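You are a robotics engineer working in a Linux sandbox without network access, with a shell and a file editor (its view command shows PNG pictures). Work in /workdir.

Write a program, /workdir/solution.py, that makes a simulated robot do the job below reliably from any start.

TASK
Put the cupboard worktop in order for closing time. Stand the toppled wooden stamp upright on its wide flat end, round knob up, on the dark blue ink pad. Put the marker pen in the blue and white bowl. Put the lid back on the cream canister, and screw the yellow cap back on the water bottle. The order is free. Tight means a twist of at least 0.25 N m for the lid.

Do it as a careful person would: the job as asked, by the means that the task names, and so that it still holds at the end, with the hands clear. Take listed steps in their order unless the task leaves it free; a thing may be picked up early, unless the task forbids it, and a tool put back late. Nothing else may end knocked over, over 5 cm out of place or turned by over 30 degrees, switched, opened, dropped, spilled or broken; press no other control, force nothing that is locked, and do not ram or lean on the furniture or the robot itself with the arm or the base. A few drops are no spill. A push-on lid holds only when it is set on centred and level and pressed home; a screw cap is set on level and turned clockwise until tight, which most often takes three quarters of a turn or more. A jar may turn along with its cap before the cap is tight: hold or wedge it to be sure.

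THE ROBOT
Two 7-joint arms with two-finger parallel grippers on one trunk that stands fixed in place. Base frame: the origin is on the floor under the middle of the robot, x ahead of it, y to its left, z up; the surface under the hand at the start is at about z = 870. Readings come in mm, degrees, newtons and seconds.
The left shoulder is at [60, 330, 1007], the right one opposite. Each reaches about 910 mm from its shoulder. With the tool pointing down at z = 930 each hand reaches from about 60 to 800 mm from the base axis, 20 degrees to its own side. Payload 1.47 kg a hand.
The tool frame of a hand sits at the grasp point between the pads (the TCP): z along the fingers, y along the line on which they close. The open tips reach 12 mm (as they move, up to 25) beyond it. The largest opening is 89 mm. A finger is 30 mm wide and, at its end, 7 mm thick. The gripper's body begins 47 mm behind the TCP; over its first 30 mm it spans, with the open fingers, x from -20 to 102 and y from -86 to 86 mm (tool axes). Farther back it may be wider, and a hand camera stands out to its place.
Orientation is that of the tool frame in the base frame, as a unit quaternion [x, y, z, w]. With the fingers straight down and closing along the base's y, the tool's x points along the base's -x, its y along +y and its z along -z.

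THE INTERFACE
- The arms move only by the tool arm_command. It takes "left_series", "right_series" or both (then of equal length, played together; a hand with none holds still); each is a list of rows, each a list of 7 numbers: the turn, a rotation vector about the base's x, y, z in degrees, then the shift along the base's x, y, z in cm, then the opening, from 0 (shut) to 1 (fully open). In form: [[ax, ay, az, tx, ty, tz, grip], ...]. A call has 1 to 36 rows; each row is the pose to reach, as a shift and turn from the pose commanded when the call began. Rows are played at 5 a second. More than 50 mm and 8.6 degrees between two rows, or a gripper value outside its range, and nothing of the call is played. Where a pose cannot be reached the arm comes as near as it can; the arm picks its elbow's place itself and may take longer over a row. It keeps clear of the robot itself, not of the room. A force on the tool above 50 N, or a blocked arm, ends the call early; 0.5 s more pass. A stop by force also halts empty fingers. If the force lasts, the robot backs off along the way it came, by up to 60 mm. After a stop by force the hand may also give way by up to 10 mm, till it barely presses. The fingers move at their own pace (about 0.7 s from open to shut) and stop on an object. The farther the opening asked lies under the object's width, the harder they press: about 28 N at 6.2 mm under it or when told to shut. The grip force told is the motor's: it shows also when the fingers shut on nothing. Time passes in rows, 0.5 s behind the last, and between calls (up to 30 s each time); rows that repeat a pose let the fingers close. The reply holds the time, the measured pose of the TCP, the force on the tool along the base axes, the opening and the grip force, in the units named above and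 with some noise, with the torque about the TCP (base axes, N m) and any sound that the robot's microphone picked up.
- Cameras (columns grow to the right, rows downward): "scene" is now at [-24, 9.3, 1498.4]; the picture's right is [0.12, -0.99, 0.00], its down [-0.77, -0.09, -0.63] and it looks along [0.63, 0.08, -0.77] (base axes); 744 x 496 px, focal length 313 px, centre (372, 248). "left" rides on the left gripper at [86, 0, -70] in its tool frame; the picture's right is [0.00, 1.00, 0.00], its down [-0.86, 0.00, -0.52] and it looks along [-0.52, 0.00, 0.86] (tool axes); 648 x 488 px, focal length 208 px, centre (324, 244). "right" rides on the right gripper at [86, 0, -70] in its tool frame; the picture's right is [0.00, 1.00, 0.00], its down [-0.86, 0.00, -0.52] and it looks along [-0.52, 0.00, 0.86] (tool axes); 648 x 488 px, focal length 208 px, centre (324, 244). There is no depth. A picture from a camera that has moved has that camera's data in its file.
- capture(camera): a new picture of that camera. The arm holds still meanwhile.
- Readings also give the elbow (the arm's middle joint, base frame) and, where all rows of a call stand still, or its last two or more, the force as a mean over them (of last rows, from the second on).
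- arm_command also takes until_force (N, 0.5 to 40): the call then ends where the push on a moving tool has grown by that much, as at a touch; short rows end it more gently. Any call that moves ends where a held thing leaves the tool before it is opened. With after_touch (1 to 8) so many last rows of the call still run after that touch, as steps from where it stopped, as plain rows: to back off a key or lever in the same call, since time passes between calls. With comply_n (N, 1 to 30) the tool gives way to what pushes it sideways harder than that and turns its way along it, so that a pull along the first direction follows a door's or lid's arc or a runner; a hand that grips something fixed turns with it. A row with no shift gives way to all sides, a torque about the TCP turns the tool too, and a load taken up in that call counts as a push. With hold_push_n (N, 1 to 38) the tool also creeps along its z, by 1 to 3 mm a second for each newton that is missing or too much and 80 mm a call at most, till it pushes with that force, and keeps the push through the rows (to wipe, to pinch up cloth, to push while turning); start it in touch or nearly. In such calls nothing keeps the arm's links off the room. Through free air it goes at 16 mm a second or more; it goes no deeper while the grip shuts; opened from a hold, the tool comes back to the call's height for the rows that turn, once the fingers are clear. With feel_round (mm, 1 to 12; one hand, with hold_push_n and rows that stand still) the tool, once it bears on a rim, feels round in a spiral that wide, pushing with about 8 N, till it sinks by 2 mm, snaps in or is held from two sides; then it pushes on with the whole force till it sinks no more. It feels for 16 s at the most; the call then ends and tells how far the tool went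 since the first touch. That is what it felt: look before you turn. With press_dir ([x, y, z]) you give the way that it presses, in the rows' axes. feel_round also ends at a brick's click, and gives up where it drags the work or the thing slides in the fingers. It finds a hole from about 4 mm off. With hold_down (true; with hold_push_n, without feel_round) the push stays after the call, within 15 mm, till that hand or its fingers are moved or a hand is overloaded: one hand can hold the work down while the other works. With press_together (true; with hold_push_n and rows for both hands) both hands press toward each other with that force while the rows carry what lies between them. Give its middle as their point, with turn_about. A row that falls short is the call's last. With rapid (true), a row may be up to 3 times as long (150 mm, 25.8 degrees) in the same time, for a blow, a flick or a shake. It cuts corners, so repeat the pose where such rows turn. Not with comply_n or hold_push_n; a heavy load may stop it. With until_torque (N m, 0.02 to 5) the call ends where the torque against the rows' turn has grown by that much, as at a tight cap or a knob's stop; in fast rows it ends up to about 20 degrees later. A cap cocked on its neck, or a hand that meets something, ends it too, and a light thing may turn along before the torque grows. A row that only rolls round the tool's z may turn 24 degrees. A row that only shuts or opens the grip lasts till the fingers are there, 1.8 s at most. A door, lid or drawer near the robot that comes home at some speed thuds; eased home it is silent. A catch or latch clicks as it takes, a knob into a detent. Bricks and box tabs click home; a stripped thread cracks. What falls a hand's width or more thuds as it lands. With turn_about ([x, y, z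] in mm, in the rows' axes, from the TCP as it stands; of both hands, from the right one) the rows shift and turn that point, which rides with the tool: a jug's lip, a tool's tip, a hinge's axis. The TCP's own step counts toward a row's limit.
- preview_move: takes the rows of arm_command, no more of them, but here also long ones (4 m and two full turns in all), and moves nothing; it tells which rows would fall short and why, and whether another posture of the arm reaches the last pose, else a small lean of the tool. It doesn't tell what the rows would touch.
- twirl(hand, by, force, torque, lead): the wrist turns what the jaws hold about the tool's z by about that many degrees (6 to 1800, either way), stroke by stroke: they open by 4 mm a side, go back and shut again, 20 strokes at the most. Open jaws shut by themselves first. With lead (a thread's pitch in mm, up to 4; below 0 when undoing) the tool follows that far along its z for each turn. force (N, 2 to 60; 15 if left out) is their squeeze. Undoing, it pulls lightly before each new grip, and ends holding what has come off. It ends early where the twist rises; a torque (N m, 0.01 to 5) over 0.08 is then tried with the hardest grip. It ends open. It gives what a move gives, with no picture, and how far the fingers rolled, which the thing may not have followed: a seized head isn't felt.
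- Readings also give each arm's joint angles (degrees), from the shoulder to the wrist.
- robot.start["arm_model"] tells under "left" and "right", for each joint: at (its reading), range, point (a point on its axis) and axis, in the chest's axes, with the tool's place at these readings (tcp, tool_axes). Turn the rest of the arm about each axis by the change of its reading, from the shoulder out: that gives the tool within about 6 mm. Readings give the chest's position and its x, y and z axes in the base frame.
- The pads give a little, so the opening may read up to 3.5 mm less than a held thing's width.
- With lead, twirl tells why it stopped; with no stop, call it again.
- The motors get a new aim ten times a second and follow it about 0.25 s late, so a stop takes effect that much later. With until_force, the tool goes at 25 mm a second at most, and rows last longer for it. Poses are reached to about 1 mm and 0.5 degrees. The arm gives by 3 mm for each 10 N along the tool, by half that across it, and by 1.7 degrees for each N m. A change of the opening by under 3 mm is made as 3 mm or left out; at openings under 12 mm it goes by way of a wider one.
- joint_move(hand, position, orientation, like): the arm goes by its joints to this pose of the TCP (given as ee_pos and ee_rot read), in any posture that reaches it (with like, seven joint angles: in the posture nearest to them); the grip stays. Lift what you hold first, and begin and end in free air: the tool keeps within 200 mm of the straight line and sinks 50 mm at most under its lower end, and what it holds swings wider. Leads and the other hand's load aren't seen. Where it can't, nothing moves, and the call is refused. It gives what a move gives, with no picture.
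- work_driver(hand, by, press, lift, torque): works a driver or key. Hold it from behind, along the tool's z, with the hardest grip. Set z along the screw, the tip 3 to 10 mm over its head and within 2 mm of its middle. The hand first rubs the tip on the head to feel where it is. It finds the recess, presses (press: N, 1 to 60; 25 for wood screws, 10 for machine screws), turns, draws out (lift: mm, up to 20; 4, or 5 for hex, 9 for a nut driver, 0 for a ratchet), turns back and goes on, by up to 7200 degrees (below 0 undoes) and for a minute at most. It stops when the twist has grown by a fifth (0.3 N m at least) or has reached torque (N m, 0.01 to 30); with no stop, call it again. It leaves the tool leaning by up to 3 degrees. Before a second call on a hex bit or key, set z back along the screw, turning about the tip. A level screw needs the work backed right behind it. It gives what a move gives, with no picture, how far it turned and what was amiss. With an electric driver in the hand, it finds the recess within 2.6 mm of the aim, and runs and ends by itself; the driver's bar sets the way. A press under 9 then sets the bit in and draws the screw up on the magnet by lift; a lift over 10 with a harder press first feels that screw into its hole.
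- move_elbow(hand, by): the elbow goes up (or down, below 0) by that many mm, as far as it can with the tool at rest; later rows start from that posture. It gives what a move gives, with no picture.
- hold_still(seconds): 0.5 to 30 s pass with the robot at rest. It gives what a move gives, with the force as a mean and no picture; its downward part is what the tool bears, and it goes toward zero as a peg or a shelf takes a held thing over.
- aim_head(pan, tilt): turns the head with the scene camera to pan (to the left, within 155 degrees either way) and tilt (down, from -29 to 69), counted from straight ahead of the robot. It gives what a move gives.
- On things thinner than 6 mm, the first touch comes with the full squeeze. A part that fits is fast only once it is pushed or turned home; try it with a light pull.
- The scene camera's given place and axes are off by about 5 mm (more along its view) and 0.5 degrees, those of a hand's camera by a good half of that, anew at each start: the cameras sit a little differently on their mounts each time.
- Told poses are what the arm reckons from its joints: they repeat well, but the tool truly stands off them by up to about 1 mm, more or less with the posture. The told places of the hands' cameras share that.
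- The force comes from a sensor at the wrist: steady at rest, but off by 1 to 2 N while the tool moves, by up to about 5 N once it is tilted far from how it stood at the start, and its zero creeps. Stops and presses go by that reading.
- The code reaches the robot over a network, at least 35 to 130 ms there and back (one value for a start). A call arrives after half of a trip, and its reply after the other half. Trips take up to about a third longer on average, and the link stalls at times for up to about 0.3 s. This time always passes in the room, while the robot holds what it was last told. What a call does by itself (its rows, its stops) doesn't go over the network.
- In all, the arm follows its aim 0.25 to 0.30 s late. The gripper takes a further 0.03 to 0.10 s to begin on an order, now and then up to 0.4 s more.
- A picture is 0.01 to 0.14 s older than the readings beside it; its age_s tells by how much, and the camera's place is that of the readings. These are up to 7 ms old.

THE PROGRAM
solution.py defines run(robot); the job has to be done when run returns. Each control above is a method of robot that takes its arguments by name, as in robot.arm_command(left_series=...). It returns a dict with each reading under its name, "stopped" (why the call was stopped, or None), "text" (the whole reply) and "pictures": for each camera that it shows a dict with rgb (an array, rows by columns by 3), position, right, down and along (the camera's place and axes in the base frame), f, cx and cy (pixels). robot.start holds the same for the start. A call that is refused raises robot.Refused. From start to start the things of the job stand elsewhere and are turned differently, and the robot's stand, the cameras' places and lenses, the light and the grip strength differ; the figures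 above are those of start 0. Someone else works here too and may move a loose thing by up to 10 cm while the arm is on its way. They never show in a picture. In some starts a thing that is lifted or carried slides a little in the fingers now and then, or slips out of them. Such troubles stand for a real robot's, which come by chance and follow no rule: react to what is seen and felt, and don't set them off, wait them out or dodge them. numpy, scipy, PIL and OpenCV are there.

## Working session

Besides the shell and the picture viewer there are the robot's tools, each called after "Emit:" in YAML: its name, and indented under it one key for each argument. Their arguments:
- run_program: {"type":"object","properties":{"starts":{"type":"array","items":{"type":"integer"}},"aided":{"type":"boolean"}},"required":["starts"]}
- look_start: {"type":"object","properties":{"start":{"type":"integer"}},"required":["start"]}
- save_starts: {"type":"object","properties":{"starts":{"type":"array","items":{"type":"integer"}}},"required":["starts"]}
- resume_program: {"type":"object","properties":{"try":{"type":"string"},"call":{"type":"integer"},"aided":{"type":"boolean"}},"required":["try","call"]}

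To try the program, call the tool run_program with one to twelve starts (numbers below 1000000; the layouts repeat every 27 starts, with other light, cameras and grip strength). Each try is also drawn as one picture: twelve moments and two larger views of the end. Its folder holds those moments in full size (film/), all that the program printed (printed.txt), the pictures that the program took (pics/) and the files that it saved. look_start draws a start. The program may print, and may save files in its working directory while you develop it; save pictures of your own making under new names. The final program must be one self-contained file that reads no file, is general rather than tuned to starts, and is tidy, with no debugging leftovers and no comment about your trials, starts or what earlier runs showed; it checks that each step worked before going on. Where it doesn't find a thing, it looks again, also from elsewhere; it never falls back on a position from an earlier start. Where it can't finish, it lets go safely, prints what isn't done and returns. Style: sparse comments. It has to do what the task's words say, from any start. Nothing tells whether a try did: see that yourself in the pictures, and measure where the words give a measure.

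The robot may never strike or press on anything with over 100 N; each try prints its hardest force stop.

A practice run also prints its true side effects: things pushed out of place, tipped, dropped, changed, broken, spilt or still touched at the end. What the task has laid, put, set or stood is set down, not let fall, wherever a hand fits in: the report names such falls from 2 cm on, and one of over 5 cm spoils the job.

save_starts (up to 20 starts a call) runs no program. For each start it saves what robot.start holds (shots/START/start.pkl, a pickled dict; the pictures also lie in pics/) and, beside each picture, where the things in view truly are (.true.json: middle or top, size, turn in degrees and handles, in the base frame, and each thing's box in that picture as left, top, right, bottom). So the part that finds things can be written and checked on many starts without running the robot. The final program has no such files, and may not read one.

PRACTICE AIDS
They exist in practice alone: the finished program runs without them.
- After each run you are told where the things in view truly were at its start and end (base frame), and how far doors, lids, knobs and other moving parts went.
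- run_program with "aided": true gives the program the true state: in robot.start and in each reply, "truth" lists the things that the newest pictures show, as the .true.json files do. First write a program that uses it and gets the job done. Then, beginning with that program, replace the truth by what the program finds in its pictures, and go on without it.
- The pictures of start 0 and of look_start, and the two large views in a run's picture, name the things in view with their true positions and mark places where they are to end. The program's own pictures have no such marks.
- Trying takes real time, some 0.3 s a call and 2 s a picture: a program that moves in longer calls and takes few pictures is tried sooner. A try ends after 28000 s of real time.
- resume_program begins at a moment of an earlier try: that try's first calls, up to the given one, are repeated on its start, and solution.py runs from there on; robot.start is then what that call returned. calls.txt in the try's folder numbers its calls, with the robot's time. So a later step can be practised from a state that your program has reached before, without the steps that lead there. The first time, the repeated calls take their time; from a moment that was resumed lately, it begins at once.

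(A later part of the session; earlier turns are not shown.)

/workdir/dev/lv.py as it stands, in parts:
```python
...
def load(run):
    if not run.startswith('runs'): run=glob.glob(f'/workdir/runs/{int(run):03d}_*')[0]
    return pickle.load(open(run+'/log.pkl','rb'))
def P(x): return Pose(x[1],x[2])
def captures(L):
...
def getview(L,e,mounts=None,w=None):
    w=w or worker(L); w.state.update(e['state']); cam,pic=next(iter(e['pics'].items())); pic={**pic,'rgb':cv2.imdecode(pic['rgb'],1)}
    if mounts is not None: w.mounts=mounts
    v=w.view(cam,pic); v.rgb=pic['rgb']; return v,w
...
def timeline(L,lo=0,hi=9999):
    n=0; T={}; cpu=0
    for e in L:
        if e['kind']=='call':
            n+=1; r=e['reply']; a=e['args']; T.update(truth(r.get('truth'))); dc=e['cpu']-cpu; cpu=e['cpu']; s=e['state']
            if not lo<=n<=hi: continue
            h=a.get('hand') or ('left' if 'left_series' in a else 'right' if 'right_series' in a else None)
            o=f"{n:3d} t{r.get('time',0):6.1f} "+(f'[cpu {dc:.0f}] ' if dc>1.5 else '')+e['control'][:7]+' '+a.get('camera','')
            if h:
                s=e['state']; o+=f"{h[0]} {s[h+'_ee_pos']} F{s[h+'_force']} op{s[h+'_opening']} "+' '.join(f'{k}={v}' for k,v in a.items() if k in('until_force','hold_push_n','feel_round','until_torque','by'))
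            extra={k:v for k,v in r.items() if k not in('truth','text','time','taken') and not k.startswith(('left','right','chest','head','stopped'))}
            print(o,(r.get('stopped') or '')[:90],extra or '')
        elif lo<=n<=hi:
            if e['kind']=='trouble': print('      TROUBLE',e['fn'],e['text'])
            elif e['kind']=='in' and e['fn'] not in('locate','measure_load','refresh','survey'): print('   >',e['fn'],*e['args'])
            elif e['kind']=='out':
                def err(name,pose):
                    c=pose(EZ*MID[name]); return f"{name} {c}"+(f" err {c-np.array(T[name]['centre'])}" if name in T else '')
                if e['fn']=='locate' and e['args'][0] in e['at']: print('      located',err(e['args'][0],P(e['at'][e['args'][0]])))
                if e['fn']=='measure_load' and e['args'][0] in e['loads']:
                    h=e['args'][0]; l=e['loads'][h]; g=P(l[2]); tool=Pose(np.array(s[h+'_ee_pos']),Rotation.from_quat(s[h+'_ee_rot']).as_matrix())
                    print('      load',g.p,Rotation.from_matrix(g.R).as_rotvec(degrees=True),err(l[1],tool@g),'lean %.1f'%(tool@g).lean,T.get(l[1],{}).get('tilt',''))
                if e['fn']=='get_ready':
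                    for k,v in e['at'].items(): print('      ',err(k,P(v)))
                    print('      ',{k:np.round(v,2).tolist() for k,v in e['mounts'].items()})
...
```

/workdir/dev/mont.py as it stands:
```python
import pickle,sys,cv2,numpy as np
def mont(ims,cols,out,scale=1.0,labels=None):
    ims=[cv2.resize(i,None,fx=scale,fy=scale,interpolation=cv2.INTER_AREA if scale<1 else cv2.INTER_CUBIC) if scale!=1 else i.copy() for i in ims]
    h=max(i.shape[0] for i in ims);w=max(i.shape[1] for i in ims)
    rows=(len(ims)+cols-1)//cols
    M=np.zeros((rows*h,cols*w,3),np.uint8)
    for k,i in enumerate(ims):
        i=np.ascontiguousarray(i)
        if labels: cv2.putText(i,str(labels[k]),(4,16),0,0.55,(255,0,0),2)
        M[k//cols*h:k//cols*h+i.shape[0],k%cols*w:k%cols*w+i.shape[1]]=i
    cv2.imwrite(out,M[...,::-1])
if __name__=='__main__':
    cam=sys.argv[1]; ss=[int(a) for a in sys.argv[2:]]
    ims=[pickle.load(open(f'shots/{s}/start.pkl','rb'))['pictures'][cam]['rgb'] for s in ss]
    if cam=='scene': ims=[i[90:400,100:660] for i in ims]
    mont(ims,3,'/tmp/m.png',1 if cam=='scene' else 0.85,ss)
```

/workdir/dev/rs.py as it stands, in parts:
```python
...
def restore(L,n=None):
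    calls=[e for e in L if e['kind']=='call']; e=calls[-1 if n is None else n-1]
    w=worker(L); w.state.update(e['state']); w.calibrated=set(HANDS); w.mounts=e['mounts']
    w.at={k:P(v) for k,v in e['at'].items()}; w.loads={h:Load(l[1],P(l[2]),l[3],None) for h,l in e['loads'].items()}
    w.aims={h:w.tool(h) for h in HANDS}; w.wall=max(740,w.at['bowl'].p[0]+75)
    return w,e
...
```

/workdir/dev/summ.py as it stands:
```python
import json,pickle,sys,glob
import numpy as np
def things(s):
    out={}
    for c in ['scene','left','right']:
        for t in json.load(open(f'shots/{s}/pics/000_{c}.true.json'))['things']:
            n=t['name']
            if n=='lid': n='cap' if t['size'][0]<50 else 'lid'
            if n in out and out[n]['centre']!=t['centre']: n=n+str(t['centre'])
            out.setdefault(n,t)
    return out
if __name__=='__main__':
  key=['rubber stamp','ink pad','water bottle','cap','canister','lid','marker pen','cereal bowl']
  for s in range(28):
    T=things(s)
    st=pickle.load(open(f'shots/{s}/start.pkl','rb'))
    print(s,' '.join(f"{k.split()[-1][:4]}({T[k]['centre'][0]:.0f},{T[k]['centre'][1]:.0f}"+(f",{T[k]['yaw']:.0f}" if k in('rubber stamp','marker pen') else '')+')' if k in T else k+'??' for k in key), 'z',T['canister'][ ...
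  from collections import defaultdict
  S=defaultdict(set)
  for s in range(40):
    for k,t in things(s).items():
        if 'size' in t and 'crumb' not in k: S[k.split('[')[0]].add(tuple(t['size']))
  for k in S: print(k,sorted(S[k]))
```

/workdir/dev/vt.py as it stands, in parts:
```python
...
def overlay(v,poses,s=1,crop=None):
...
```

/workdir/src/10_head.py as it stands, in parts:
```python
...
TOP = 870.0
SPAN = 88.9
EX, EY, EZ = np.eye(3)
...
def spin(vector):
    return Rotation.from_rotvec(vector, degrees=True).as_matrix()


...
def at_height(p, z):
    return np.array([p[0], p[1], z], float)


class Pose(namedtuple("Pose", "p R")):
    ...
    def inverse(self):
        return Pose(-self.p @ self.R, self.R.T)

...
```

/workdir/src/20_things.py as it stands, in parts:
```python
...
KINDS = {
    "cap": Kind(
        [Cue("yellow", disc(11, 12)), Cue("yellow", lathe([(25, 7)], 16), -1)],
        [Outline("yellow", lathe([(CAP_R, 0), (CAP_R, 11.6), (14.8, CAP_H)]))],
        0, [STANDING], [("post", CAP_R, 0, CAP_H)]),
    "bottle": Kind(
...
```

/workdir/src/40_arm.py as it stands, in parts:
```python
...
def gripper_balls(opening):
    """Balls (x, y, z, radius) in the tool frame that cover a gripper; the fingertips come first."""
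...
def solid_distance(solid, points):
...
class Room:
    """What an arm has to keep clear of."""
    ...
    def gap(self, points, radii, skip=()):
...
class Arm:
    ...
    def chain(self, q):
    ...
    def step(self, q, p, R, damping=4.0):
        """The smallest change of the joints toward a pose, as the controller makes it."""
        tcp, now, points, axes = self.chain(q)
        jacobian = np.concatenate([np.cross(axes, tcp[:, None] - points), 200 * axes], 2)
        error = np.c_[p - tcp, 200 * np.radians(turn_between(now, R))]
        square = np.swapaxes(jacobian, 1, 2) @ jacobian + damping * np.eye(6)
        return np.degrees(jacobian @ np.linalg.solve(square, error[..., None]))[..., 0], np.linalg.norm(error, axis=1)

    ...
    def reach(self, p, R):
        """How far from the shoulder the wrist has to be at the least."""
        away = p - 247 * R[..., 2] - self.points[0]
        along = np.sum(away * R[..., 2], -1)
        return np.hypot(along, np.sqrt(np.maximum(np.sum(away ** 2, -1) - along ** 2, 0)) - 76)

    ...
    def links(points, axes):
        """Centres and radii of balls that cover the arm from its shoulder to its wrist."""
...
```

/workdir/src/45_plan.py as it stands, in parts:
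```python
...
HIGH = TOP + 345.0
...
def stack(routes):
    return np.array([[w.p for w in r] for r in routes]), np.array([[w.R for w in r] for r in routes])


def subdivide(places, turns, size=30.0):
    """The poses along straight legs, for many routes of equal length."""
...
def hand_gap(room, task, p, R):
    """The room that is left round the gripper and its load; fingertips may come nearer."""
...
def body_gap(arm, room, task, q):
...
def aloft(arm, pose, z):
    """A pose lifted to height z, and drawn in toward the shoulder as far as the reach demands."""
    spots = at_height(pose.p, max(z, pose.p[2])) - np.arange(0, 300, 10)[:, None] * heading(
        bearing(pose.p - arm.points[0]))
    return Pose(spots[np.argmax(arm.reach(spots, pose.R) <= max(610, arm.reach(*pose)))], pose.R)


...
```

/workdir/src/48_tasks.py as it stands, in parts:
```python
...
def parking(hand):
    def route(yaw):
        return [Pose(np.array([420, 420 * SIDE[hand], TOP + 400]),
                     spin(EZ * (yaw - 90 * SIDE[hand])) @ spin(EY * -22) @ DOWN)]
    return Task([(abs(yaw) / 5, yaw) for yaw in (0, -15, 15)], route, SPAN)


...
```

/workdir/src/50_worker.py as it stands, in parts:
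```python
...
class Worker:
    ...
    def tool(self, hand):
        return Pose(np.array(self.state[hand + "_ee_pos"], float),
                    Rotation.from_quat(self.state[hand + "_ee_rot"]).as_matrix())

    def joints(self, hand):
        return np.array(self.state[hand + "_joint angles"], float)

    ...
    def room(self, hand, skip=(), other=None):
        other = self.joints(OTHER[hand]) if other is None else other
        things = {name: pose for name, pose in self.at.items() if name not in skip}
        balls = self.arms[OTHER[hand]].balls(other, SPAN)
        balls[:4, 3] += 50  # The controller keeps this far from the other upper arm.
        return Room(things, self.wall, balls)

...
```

View /workdir/runs/019_start0/film.png

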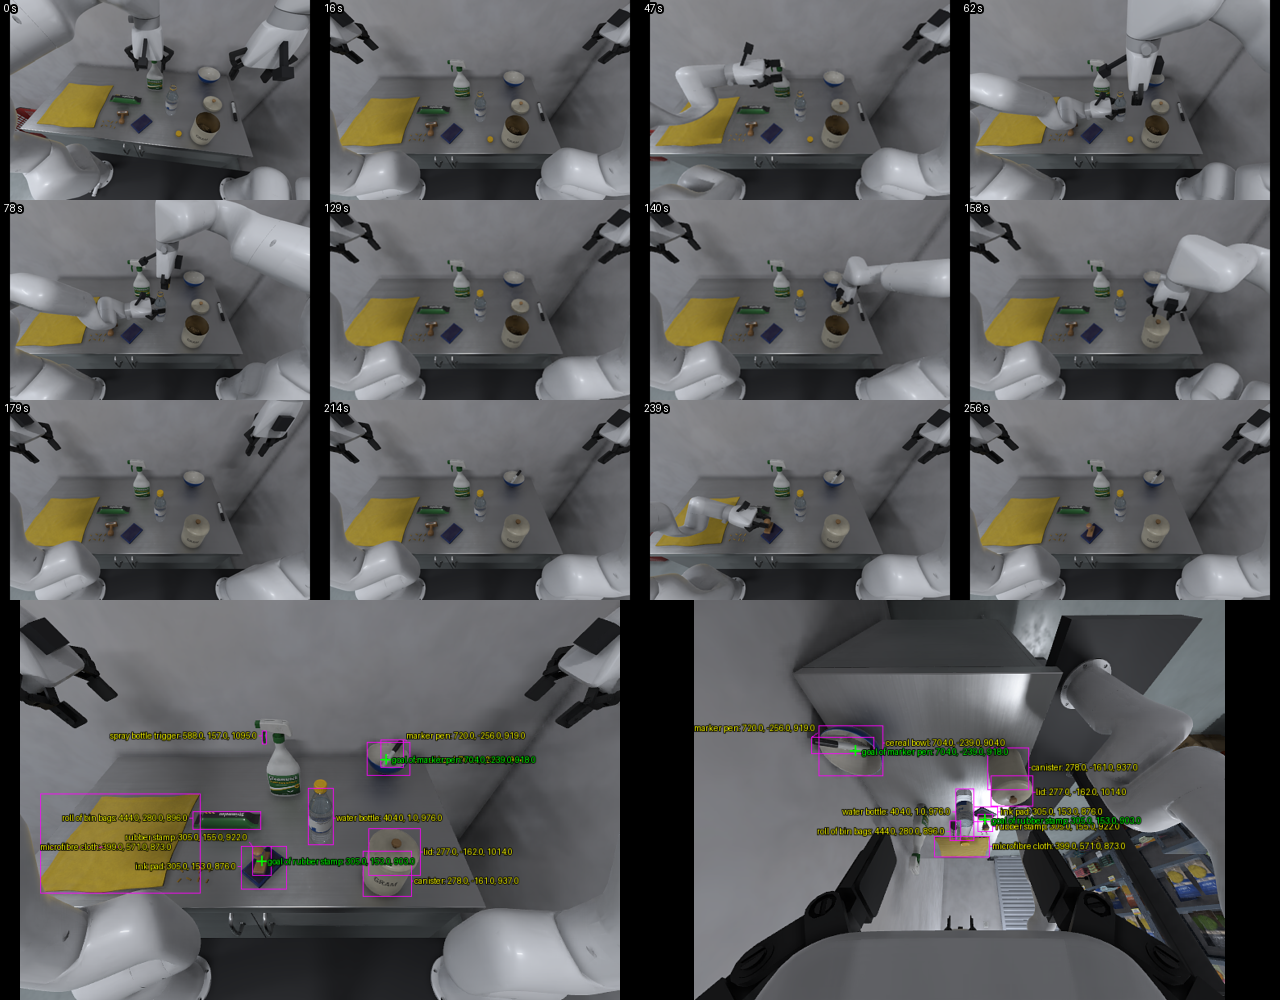

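```bash
cd /workdir && python3 dev/lv.py runs/019_start8 t 192 400 | grep -v "> park\|capture\|arm_com" | cut -c1-200 | head -50; python3 dev/lv.py runs/019_start8 p 127 133 178 182
```

```text
   > take_stock
   > stand_stamp
   > take stamp
   > approach left stamp
      located stamp [441.5 297.  887.5] err [0.5 0.  1.5]
   > close_on left stamp
      load [43.6  0.3 50.1] [-81.6 -88.2  56.1] stamp [441.8 299.1 913.4] err [ 0.8  2.1 -7.6] lean 102.1 89
   > approach left pad
      TROUBLE approach no free way to the pad
      TROUBLE stand_stamp no free way to the pad
   > recover
   > put_back left
   > take_stock
   > stand_stamp
   > take stamp
      TROUBLE take neither hand can bring the stamp to its place
      TROUBLE stand_stamp neither hand can bring the stamp to its place
   > recover
   > take_stock
   > stand_stamp
   > take stamp
   > approach left stamp
      located stamp [442.1 296.6 886. ] err [1.1 0.6 0. ]
      located stamp [442.4 296.7 886. ] err [1.4 0.7 0. ]
   > close_on left stamp
      load [44.  -0.9 49.1] [-82.1 -87.9  54.5] stamp [442.8 298.1 911.7] err [ 0.8  2.1 -7.3] lean 100.9 89
   > approach left pad
      TROUBLE approach no free way to the pad
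      TROUBLE stand_stamp no free way to the pad
```

View /tmp/m.png

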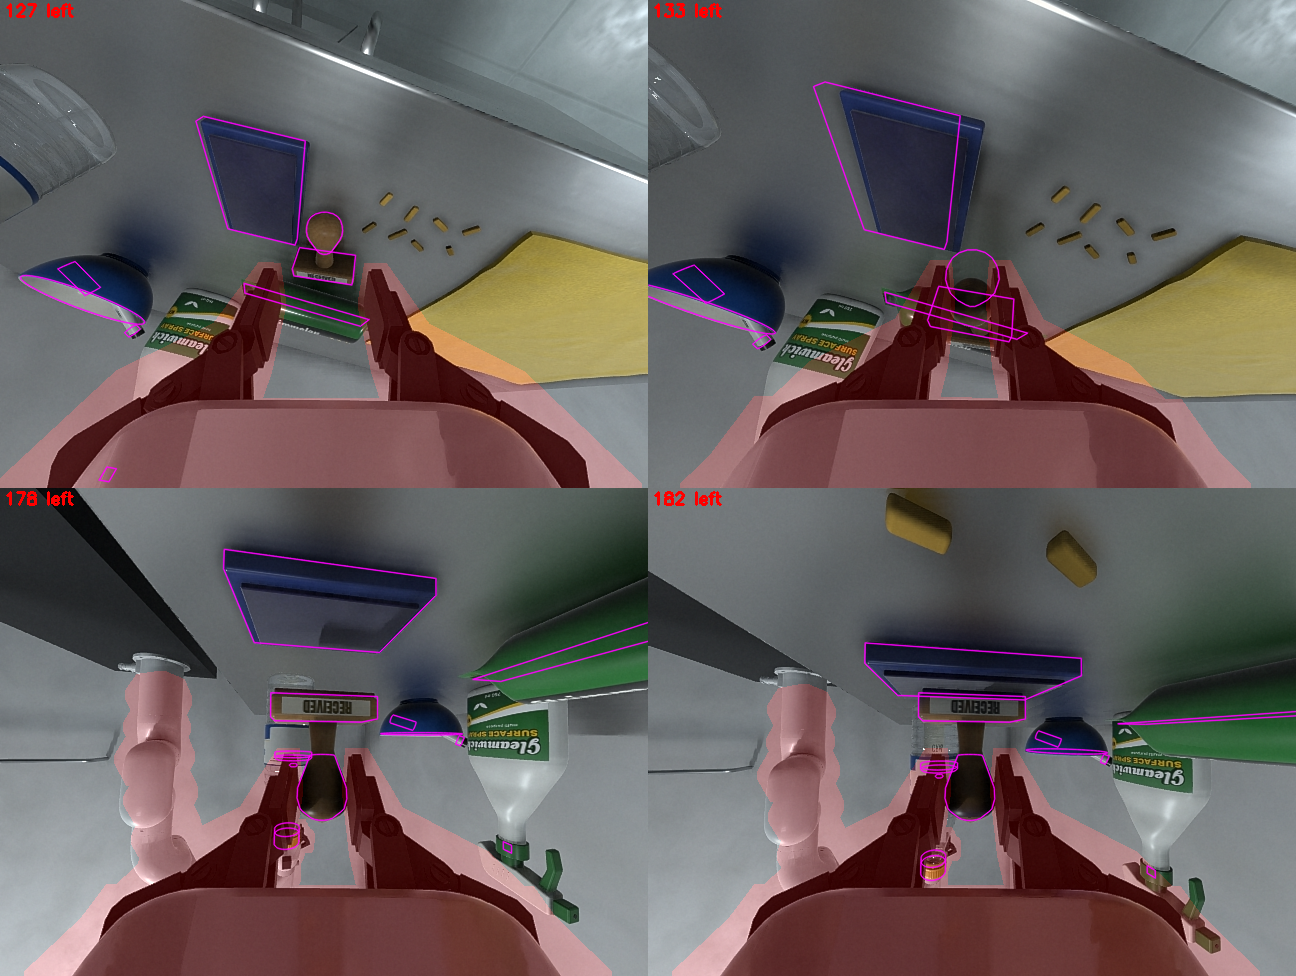

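```bash
cd /workdir && python3 dev/lv.py runs/019_start2 t | sed -n '/> stand_stamp/,$p' | grep -v "> park\|capture" | cut -c1-170 | sed -n '4,32p'; echo; python3 dev/lv.py runs/019_start3 t | sed -n '/> put_pen/,$p' | grep  "TROUBLE\|located\|load\|> [a-oq-z]\|joint" | cut -c1-170 | head -70
```

```text
125 t 219.2 joint_m l [294.0, 254.7, 1214.7] F[-0.3, -0.5, 0.3] op88.8   
126 t 220.3 arm_com l [294.1, 254.7, 1214.9] F[-0.2, -0.5, 0.2] op52.1   
129 t 223.5 arm_com l [294.1, 255.0, 966.7] F[-0.2, -0.1, 0.3] op52.1   
      located stamp [320.5 234.2 886. ] err [-0.5 -0.8  0. ]
   > close_on left stamp
131 t 224.6 arm_com l [293.0, 253.4, 966.4] F[-0.4, -0.3, 0.3] op52.1   
132 t 226.0 arm_com l [298.2, 246.6, 932.5] F[-0.4, -0.3, 0.3] op52.1   
133 t 228.3 arm_com l [302.8, 239.9, 903.2] F[-0.1, -0.2, 0.7] op52.1 until_force=4  
134 t 229.5 arm_com l [302.8, 239.5, 905.3] F[0.2, -1.1, 4.3] op31.1   
135 t 231.1 arm_com l [302.7, 239.5, 940.3] F[-0.4, -0.3, -0.1] op31.1   
      load [-53.3   1.1  35.6] [-86.6  74.1 -69.2] stamp [321.7 232.7 917.1] err [ 1.7 -1.3 -2.9] lean 86.8 89
   > approach left pad
137 t 233.1 arm_com l [302.4, 239.9, 1042.8] F[-0.4, -0.3, -0.2] op31.1   
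138 t 236.7 arm_com l [289.5, 141.4, 1043.2] F[-0.2, 0.1, -0.5] op31.1   
141 t 238.2 arm_com l [289.3, 142.0, 983.3] F[-0.1, 0.2, -0.3] op31.1   
      load [-57.    1.7  37.4] [-84.4  72.3 -72.2] stamp [282.  166.1 958. ] err [-2.   5.1 -6. ] lean 3.4 2
      located pad [284.2 169.8 876.5] err [ 0.2 -0.2  0.5]
143 t 239.3 arm_com l [291.8, 144.4, 986.0] F[0.2, 0.1, -0.4] op31.1   
144 t 240.7 arm_com l [292.2, 144.7, 957.4] F[0.0, 0.1, -0.2] op31.1   
145 t 243.6 arm_com l [292.1, 144.3, 940.8] F[0.0, 0.2, 0.6] op31.1 until_force=4 stopped in row 12 (left hand): the force on the tool changed by as much as was asked; th
   > confirm left pad
      located pad [281.9 169.8 876.5] err [-2.1 -0.2  0.5]
147 t 244.9 arm_com l [292.1, 144.3, 940.9] F[0.0, 0.1, 0.0] op53.5   
148 t 247.1 arm_com l [307.7, 92.4, 950.6] F[0.2, 0.1, -0.1] op53.5   
      TROUBLE locate the stamp is not where it was
      located stamp [284.5 169.8 922. ] err [-2.5  5.8  0. ]
      TROUBLE stand_stamp the stamp is not where it was
   > recover
150 t 248.8 arm_com l [307.7, 92.5, 950.6] F[0.1, 0.0, 0.0] op69.7   

   > take pen
   > approach right pen
      located pen [ 609.8 -131.5  879. ] err [-0.2  0.5  0. ]
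   > close_on right pen
      TROUBLE close_on the fingers met something on their way to the pen
      TROUBLE take the fingers met something on their way to the pen
      TROUBLE put_pen_away the fingers met something on their way to the pen
   > recover
107 t 214.9 joint_m r [419.8, -419.9, 1269.9] F[1.5, 0.4, 1.3] op56.3   
   > take_stock
   > take pen
   > approach right pen
      located pen [ 527.7 -151.8  879. ] err [-0.3  1.2  0. ]
   > close_on right pen
      load [22.   0.8 11.3] [176.4  -2.   13.6] pen [ 528.2 -152.1  921.1] err [0.2 0.9 7.1] lean 9.5 0
   > approach right bowl
      load [20.1  0.6 15.8] [-171.    -0.9   -5.2] pen [ 806.3 -207.1  987.1] err [ 0.3 -0.1  4.1] lean 16.2 10
      located bowl [ 799.  -211.7  904. ] err [-0.  -1.7  0. ]
      load [20.2 -0.3 12.1] [-175.6   -3.2  -21.5] pen [ 802.1 -204.3  993.3] err [-1.9 -1.3  7.3] lean 10.5 17
      located bowl [ 799.3 -212.4  904. ] err [ 0.3 -2.4  0. ]
   > confirm right bowl
      located bowl [ 799.2 -211.4  904. ] err [ 0.2 -1.4  0. ]
      TROUBLE park the right arm has no free way back
   > recover
      TROUBLE park the right arm has no free way back
      TROUBLE recover the right arm has no free way back
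   > recover
155 t 294.7 joint_m r [419.5, -420.8, 1270.4] F[1.0, 0.1, 0.7] op65.5   
   > take_stock
   > stand_stamp
   > take stamp
   > approach right stamp
170 t 321.3 [cpu 5] joint_m r [360.1, 205.1, 1214.9] F[0.2, 0.7, 1.5] op88.4   
      located stamp [420.8 215.1 886. ] err [1.8 0.1 0. ]
   > close_on right stamp
      load [45.  -0.3 46.8] [-90.9 -91.6  50.9] stamp [420.9 215.4 921.1] err [1.9 0.4 1.1] lean 93.1 89
   > approach right pad
      load [45.9 -0.4 45.9] [-89.6 -90.9  53.4] stamp [360.   13.2 961.6] err [ 2.   0.2 -1.4] lean 2.3 4
      located pad [360.1  10.9 876.5] err [ 1.1 -1.1  0.5]
   > confirm right pad
      TROUBLE locate the pad is not where it was
      located pad [360.1  10.9 876.5] err [ 1.1 -1.1  0.5]
      TROUBLE confirm the pad is not where it was
      TROUBLE stand_stamp the pad is not where it was
   > recover
   > take_stock
   > stand_stamp
   > take stamp
   > approach left stamp
      TROUBLE locate the stamp is not where it was
      located stamp [426.6 207.4 909. ] err [ 6.6 -6.6 23. ]
      TROUBLE approach the stamp is not where it was
      TROUBLE take the stamp is not where it was
      TROUBLE stand_stamp the stamp is not where it was
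   > recover
   > take_stock
   > stand_stamp
   > take stamp
   > approach left stamp
      TROUBLE locate the stamp is not where it was
      located stamp [426.1 204.3 909. ] err [ 6.1 -9.7 23. ]
      TROUBLE approach the stamp is not where it was
      TROUBLE take the stamp is not where it was
      TROUBLE stand_stamp the stamp is not where it was
   > recover
   > take_stock
   > stand_stamp
   > take stamp
   > approach left stamp
      TROUBLE locate the stamp is not where it was
```

```bash
cd /workdir && python3 dev/lv.py runs/019_start3 t 128 160 | grep -v "capture" | cut -c1-200; python3 - <<'P'
import sys; sys.path.insert(0,'dev')
from lv import *
ims=[];tags=[]
for run,ix in (('runs/019_start2',(142,149)),('runs/019_start3',None),('runs/019_start8',None)):
    L=load(run)
    want=[]
    n=0
    for i,e in enumerate(L):
        if e['kind']=='call': n+=1
        if run.endswith('3') and e['kind']=='trouble' and e['fn']=='locate' and 'stamp' in e['text']: want.append(n)
        if run.endswith('8') and e['kind']=='out' and e['fn']=='measure_load' and n>200: want.append(n)
    ix=ix or want[:2]
    for n,e,nxt in captures(L):
        if n in ix:
            v,w=getview(L,e,nxt['mounts']); poses={k:P(x) for k,x in nxt['at'].items() if k in('stamp','pad')}
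            for h,l in nxt['loads'].items(): poses[l[1]]=w.tool(h)@P(l[2])
            c=poses['stamp'](EZ*35)
            ims.append(overlay(v,poses,2,(c,100))); tags.append(f'{run[-2:]} {n}')
            ims.append(cv2.cvtColor(overlay(type('V',(),dict(rgb=np.repeat((v.layers['wood']*255).astype(np.uint8)[...,None],3,2),free=v.free,pixels=staticmethod(v.pixels)))(),poses,2,(c,100)),cv2.COLOR_RGB2BGR)); tags.append('')
mont(ims,4,'/tmp/m.png',0.8,tags)
P
```

```text
128 t 252.3 arm_com r [511.5, -165.7, 926.8] F[0.7, 0.2, 0.1] op39.7   
129 t 254.7 arm_com r [511.1, -166.2, 896.8] F[0.5, 0.0, 0.1] op39.7 until_force=4  
130 t 256.2 arm_com r [511.1, -166.2, 896.9] F[0.5, 0.0, 0.2] op16.8   
131 t 257.8 arm_com r [511.2, -166.0, 932.5] F[0.3, -0.2, -0.2] op16.5   
      load [22.   0.8 11.3] [176.4  -2.   13.6] pen [ 528.2 -152.1  921.1] err [0.2 0.9 7.1] lean 9.5 0
   > approach right bowl
133 t 261.5 arm_com r [511.8, -165.7, 1206.1] F[0.1, 0.1, -0.3] op16.5   
134 t 263.5 arm_com r [660.6, -242.3, 1206.1] F[1.0, -0.1, 0.9] op16.5   
137 t 266.9 arm_com r [788.7, -223.2, 996.4] F[0.8, -0.2, 1.0] op16.5   
      load [20.1  0.6 15.8] [-171.    -0.9   -5.2] pen [ 806.3 -207.1  987.1] err [ 0.3 -0.1  4.1] lean 16.2 10
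      located bowl [ 799.  -211.7  904. ] err [-0.  -1.7  0. ]
139 t 268.8 arm_com r [778.8, -224.3, 996.1] F[0.8, -0.1, 0.8] op16.5   
140 t 270.2 arm_com r [790.8, -224.7, 996.2] F[1.0, 0.1, 1.3] op16.5   
      load [20.2 -0.3 12.1] [-175.6   -3.2  -21.5] pen [ 802.1 -204.3  993.3] err [-1.9 -1.3  7.3] lean 10.5 17
      located bowl [ 799.3 -212.4  904. ] err [ 0.3 -2.4  0. ]
144 t 272.0 arm_com r [793.3, -224.9, 989.1] F[0.8, 0.1, 1.7] op16.5   
145 t 277.0 arm_com r [793.9, -223.9, 931.9] F[1.7, 0.8, 2.1] op16.5 until_force=3 stopped in row 22 (right hand): the force on the tool changed by as much as was asked; the 
   > confirm right bowl
      located bowl [ 799.2 -211.4  904. ] err [ 0.2 -1.4  0. ]
147 t 278.4 arm_com r [793.9, -224.0, 931.9] F[1.2, 0.1, 1.9] op33.6   
148 t 280.4 arm_com r [780.5, -247.1, 979.7] F[1.4, 0.2, 1.8] op33.6   
   > park left
   > park right
      TROUBLE park the right arm has no free way back
   > recover
   > park left
150 t 282.1 arm_com r [780.5, -247.0, 979.4] F[1.4, 0.3, 1.8] op49.6   
151 t 284.8 arm_com r [768.1, -268.3, 1017.2] F[1.2, 0.2, 2.1] op49.6 until_force=15  
   > park right
      TROUBLE park the right arm has no free way back
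      TROUBLE recover the right arm has no free way back
   > recover
   > park left
152 t 286.4 arm_com r [768.0, -268.2, 1016.7] F[1.0, 0.0, 1.9] op65.5   
153 t 289.1 arm_com r [755.7, -289.9, 1054.2] F[1.5, -0.1, 1.2] op65.5 until_force=15  
   > park right
154 t 291.1 arm_com r [656.4, -296.0, 1214.3] F[0.9, 0.0, 1.9] op65.5   
155 t 294.7 joint_m r [419.5, -420.8, 1270.4] F[1.0, 0.1, 0.7] op65.5   
156 t 295.7 arm_com r [419.6, -420.4, 1269.8] F[1.0, 0.1, 0.6] op88.4   
   > take_stock
   > park left
   > park right
160 t 298.8 arm_com l [414.7, 139.1, 1270.7] F[-0.5, 0.1, -0.1] op88.4   
```

View /tmp/m.png

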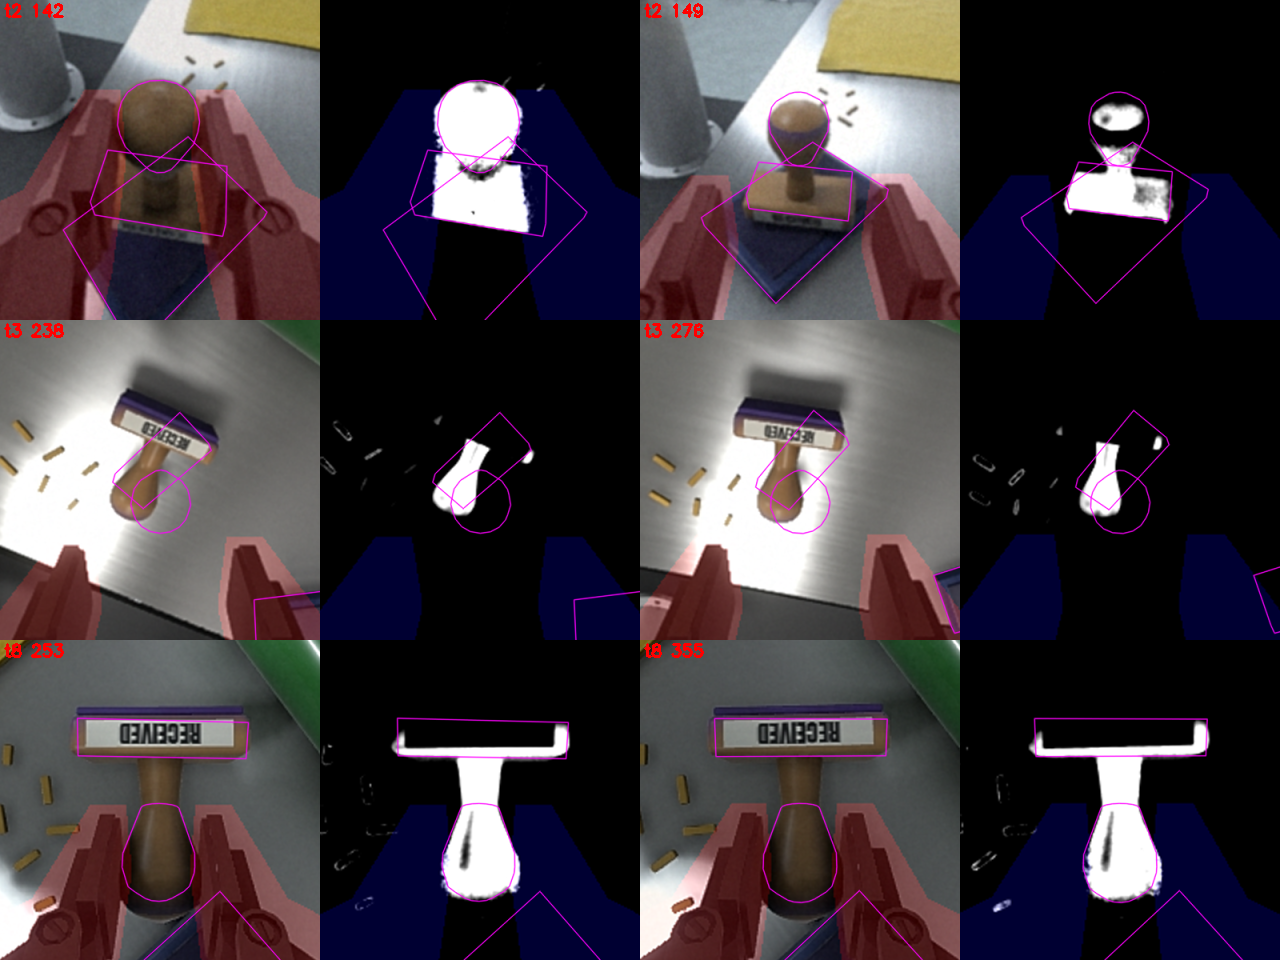

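```bash
cd /workdir && python3 - <<'P'
import sys; sys.path.insert(0,'dev')
from rs import *
L=load('runs/019_start3'); w,e=restore(L,148); h='right'; arm=w.arms[h]; q=w.joints(h); room=w.room(h); task=parking(h)
print(q, w.wall)
here=Pose(*(part[0] for part in arm.chain(q[None])[:2])); raised=aloft(arm,here,HIGH); print(here.p,raised.p,here.R[:,2],here.R[:,0],arm.reach(*here))
qq=q[None].copy()
for p,R in subdivide(*stack([[here,raised]])):
    for _ in range(3):
        c,err=arm.step(qq,p,R); qq+=c
    tcp,R2,points,axes=arm.chain(qq); centres,radii=arm.links(points,axes)
    balls=gripper_balls(SPAN); pts=tcp[0]+balls[:,:3]@R2[0].T
    per={n:round(float(Room({n:x}).gap(pts,balls[:,3]).min())) for n,x in room.things.items()}
    print(p[0],err,body_gap(arm,room,task,qq),hand_gap(room,task,tcp,R2),min(per.items(),key=lambda t:t[1]),qq[0])
P
```

```text
[-12.5  41.2  18.4  67.2  20.3  56.9 -70.8] 874.1607751826109
[ 780.5 -245.8  980.2] [ 661.3 -259.7 1215. ] [ 0.3  0.5 -0.8] [0.4 0.7 0.6] 600.1139489294219
[ 780.5 -245.8  980.2] [0.] [2.5] [2.5] ('bottle', 2) [-12.5  41.2  18.4  67.2  20.3  56.9 -70.8]
[ 767.3 -247.4 1006.3] [0.] [-3.8] [-3.8] ('cap', -4) [-13.4  37.2  18.7  69.5  20.8  58.5 -70.3]
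[ 754.  -248.9 1032.4] [0.] [-10.7] [-10.7] ('bottle', -11) [-14.3  33.5  18.9  71.2  21.4  60.5 -69.7]
[ 740.8 -250.5 1058.5] [0.] [-7.1] [-7.1] ('bottle', -7) [-15.2  30.1  19.2  72.2  21.8  62.7 -69. ]
[ 727.6 -252.  1084.6] [0.] [1.6] [1.6] ('bottle', 2) [-16.   27.1  19.3  72.6  22.3  65.3 -68.2]
[ 714.3 -253.5 1110.6] [0.] [9.1] [9.1] ('bottle', 6) [-16.7  24.3  19.4  72.4  22.7  68.1 -67.4]
[ 701.1 -255.1 1136.7] [0.] [34.4] [34.4] ('bottle', 31) [-17.4  21.9  19.5  71.6  23.   71.1 -66.4]
[ 687.8 -256.6 1162.8] [0.] [60.5] [60.5] ('bottle', 57) [-18.1  19.9  19.5  70.1  23.3  74.4 -65.4]
[ 674.6 -258.2 1188.9] [0.] [86.8] [86.8] ('bottle', 84) [-18.6  18.3  19.6  68.1  23.6  77.9 -64.2]
[ 661.3 -259.7 1215. ] [0.] [114.3] [114.3] ('bottle', 111) [-19.1  17.2  19.6  65.2  23.8  81.7 -62.9]
```

```bash
cd /workdir && cat dev/pt.py; python3 - <<'P'
import sys; sys.path.insert(0,'dev')
from vt import *
for s in range(27):
    T=things(s)
    if 'rubber stamp' not in T or 'ink pad' not in T: print(s,'n/a'); continue
    st,pd=T['rubber stamp'],T['ink pad']
    pad=Pose(at_height(pd['centre'],TOP),spin(EZ*pd['yaw']))
    R=spin(EZ*st['yaw'])@spin(EX*90); c=np.array(st['centre'],float)
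    out=[]
    for sg in (1,-1):
        ax=R[:,2]*sg; knob=c+ax*22
        out.append(round(float(solid_distance(KINDS['pad'].solids[0],pad.inverse()(at_height(knob,TOP+5)[None]))[0])))
    print(s,st['centre'],st['yaw'],st.get('tilt'),'knob-pad',out)
P
```

```text
from vt import *
import os
def world(s):
    f=f'/tmp/w{s}.pkl'
    st=pickle.load(open(f'/workdir/shots/{s}/start.pkl','rb')); T=things(s); at={}
    if os.path.exists(f): miss=pickle.load(open(f,'rb'))
    else:
        V=[mkview(c,p,st) for c,p in st['pictures'].items()]
        miss={n:tuple(search(n,V,(190,880,-520,460),TOP,Room({}))) for n in KINDS if NM[n] not in T}; pickle.dump(miss,open(f,'wb'))
    for n in KINDS:
        if n in miss: at[n]=Pose(*miss[n]); continue
        t=T[NM[n]]; R=spin(EZ*t['yaw']); c=np.array(t['centre'])
        if n=='stamp':
            u=np.array(t['handles'][0])-c; R=spin(EZ*(bearing(u)+90))@spin(EX*90); at[n]=Pose(c-R[:,2]*39,R)
        else: at[n]=Pose(at_height(c,879 if n=='pen' else TOP),R)
    chest=Pose(np.array(st['chest position']),np.array(st['chest axes']).T)
    return st,at,{h:Arm(st['arm_model'][h],chest) for h in HANDS}
def fmt(p): return 'NONE' if p is None else f"{p.hand[0]} {p.cost:.0f} {p.key}"
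if __name__=='__main__':
  what=sys.argv[1]
  for s in [int(a) for a in sys.argv[2:]] or range(27):
    st,at,arms=world(s); t0=time.time()
    wall=max(at['bowl'].p[0]+75,at['spray'].p[0]+40,at['lid'].p[0]+56)
    q={h:np.array(st[h+'_joint angles']) for h in HANDS}
    def room(h,skip=(),qo=None): return Room({k:v for k,v in at.items() if k not in skip},wall,arms[OTHER[h]].balls(q[OTHER[h]] if qo is None else qo,SPAN))
    for h in HANDS: q[h]=plan(h,arms[h],room(h),parking(h),q[h]).final
    out=[]
    if what=='cap':
      for h in HANDS:
        b=OTHER[h]; o=f'hold {b[0]} pick0 {fmt(plan(h,arms[h],room(h),taking_cap(at)))[:4]}:'
        for way in range(0,141,20):
          hold=plan(b,arms[b],room(b),holding_bottle(at,-SIDE[b]*way))
          if hold is None: continue
          tp=plan(h,arms[h],room(h,('cap',),hold.final),capping(at,Pose(EZ*27,DOWN)))
          if tp is None: continue
          pk=plan(h,arms[h],room(h,qo=hold.final),taking_cap(at))
          o+=f' {way}:{hold.cost+tp.cost:.0f}'+(f'+{pk.cost:.0f}' if pk else '')
        out.append(o)
    if what=='lid':
      for h in HANDS:
        out.append(fmt(plan(h,arms[h],room(h),taking_lid(at)))+' / '+fmt(plan(h,arms[h],room(h,('lid',)),lidding(at,Pose(EZ*53,DOWN)))))
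    if what in('pen','stamp'):
      for h in HANDS:
        tk=(taking_pen if what=='pen' else taking_stamp)(at); pk=plan(h,arms[h],room(h),tk)
        if pk is None: out.append('NONE'); continue
        g=tk.route(pk.key)[-1].inverse()@at[what]
        pl=(dropping_off_pen if what=='pen' else standing_stamp)(at,g)
        out.append(fmt(pk)+' / '+fmt(plan(h,arms[h],room(h,(what,)),pl)))
    print(s,' | '.join(out),'%.0fs'%(time.time()-t0),flush=True)
0 [319.0, 265.0, 886.0] 100.0 89 knob-pad [78, 51]
1 [427.0, 271.0, 886.0] 96.0 89 knob-pad [56, 19]
2 [321.0, 235.0, 886.0] 80.0 89 knob-pad [41, 24]
3 [419.0, 215.0, 886.0] 100.0 89 knob-pad [170, 145]
4 [369.0, 265.0, 886.0] 100.0 89 knob-pad [72, 45]
5 [369.0, 315.0, 886.0] 100.0 89 knob-pad [55, 52]
6 [369.0, 265.0, 886.0] 100.0 89 knob-pad [160, 161]
7 [369.0, 265.0, 886.0] 100.0 89 knob-pad [164, 166]
8 [423.0, 263.0, 886.0] 105.0 89 knob-pad [29, 21]
9 [464.0, 308.0, 886.0] 28.0 89 knob-pad [67, 82]
10 [319.0, 215.0, 886.0] 100.0 89 knob-pad [177, 168]
11 [398.0, 257.0, 886.0] 142.0 89 knob-pad [42, 20]
12 [419.0, 315.0, 886.0] 100.0 89 knob-pad [145, 150]
13 [419.0, 215.0, 886.0] 100.0 89 knob-pad [87, 80]
14 [369.0, 265.0, 886.0] 100.0 89 knob-pad [25, 25]
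15 [369.0, 315.0, 886.0] 100.0 89 knob-pad [278, 264]
16 [360.0, 277.0, 886.0] 102.0 89 knob-pad [25, 23]
17 [369.0, 265.0, 886.0] 100.0 89 knob-pad [187, 215]
18 [369.0, 265.0, 886.0] 100.0 89 knob-pad [69, 69]
19 [319.0, 265.0, 886.0] 100.0 89 knob-pad [176, 215]
20 [419.0, 315.0, 886.0] 100.0 89 knob-pad [114, 78]
21 [369.0, 315.0, 886.0] 100.0 89 knob-pad [90, 47]
22 [421.0, 328.0, 886.0] 81.0 89 knob-pad [70, 32]
23 [367.0, 316.0, 886.0] 96.0 89 knob-pad [38, 21]
24 [419.0, 265.0, 886.0] 100.0 89 knob-pad [132, 128]
25 [419.0, 215.0, 886.0] 100.0 89 knob-pad [85, 60]
26 [420.0, 216.0, 897.0] 97.0 85 knob-pad [0, 0]
```

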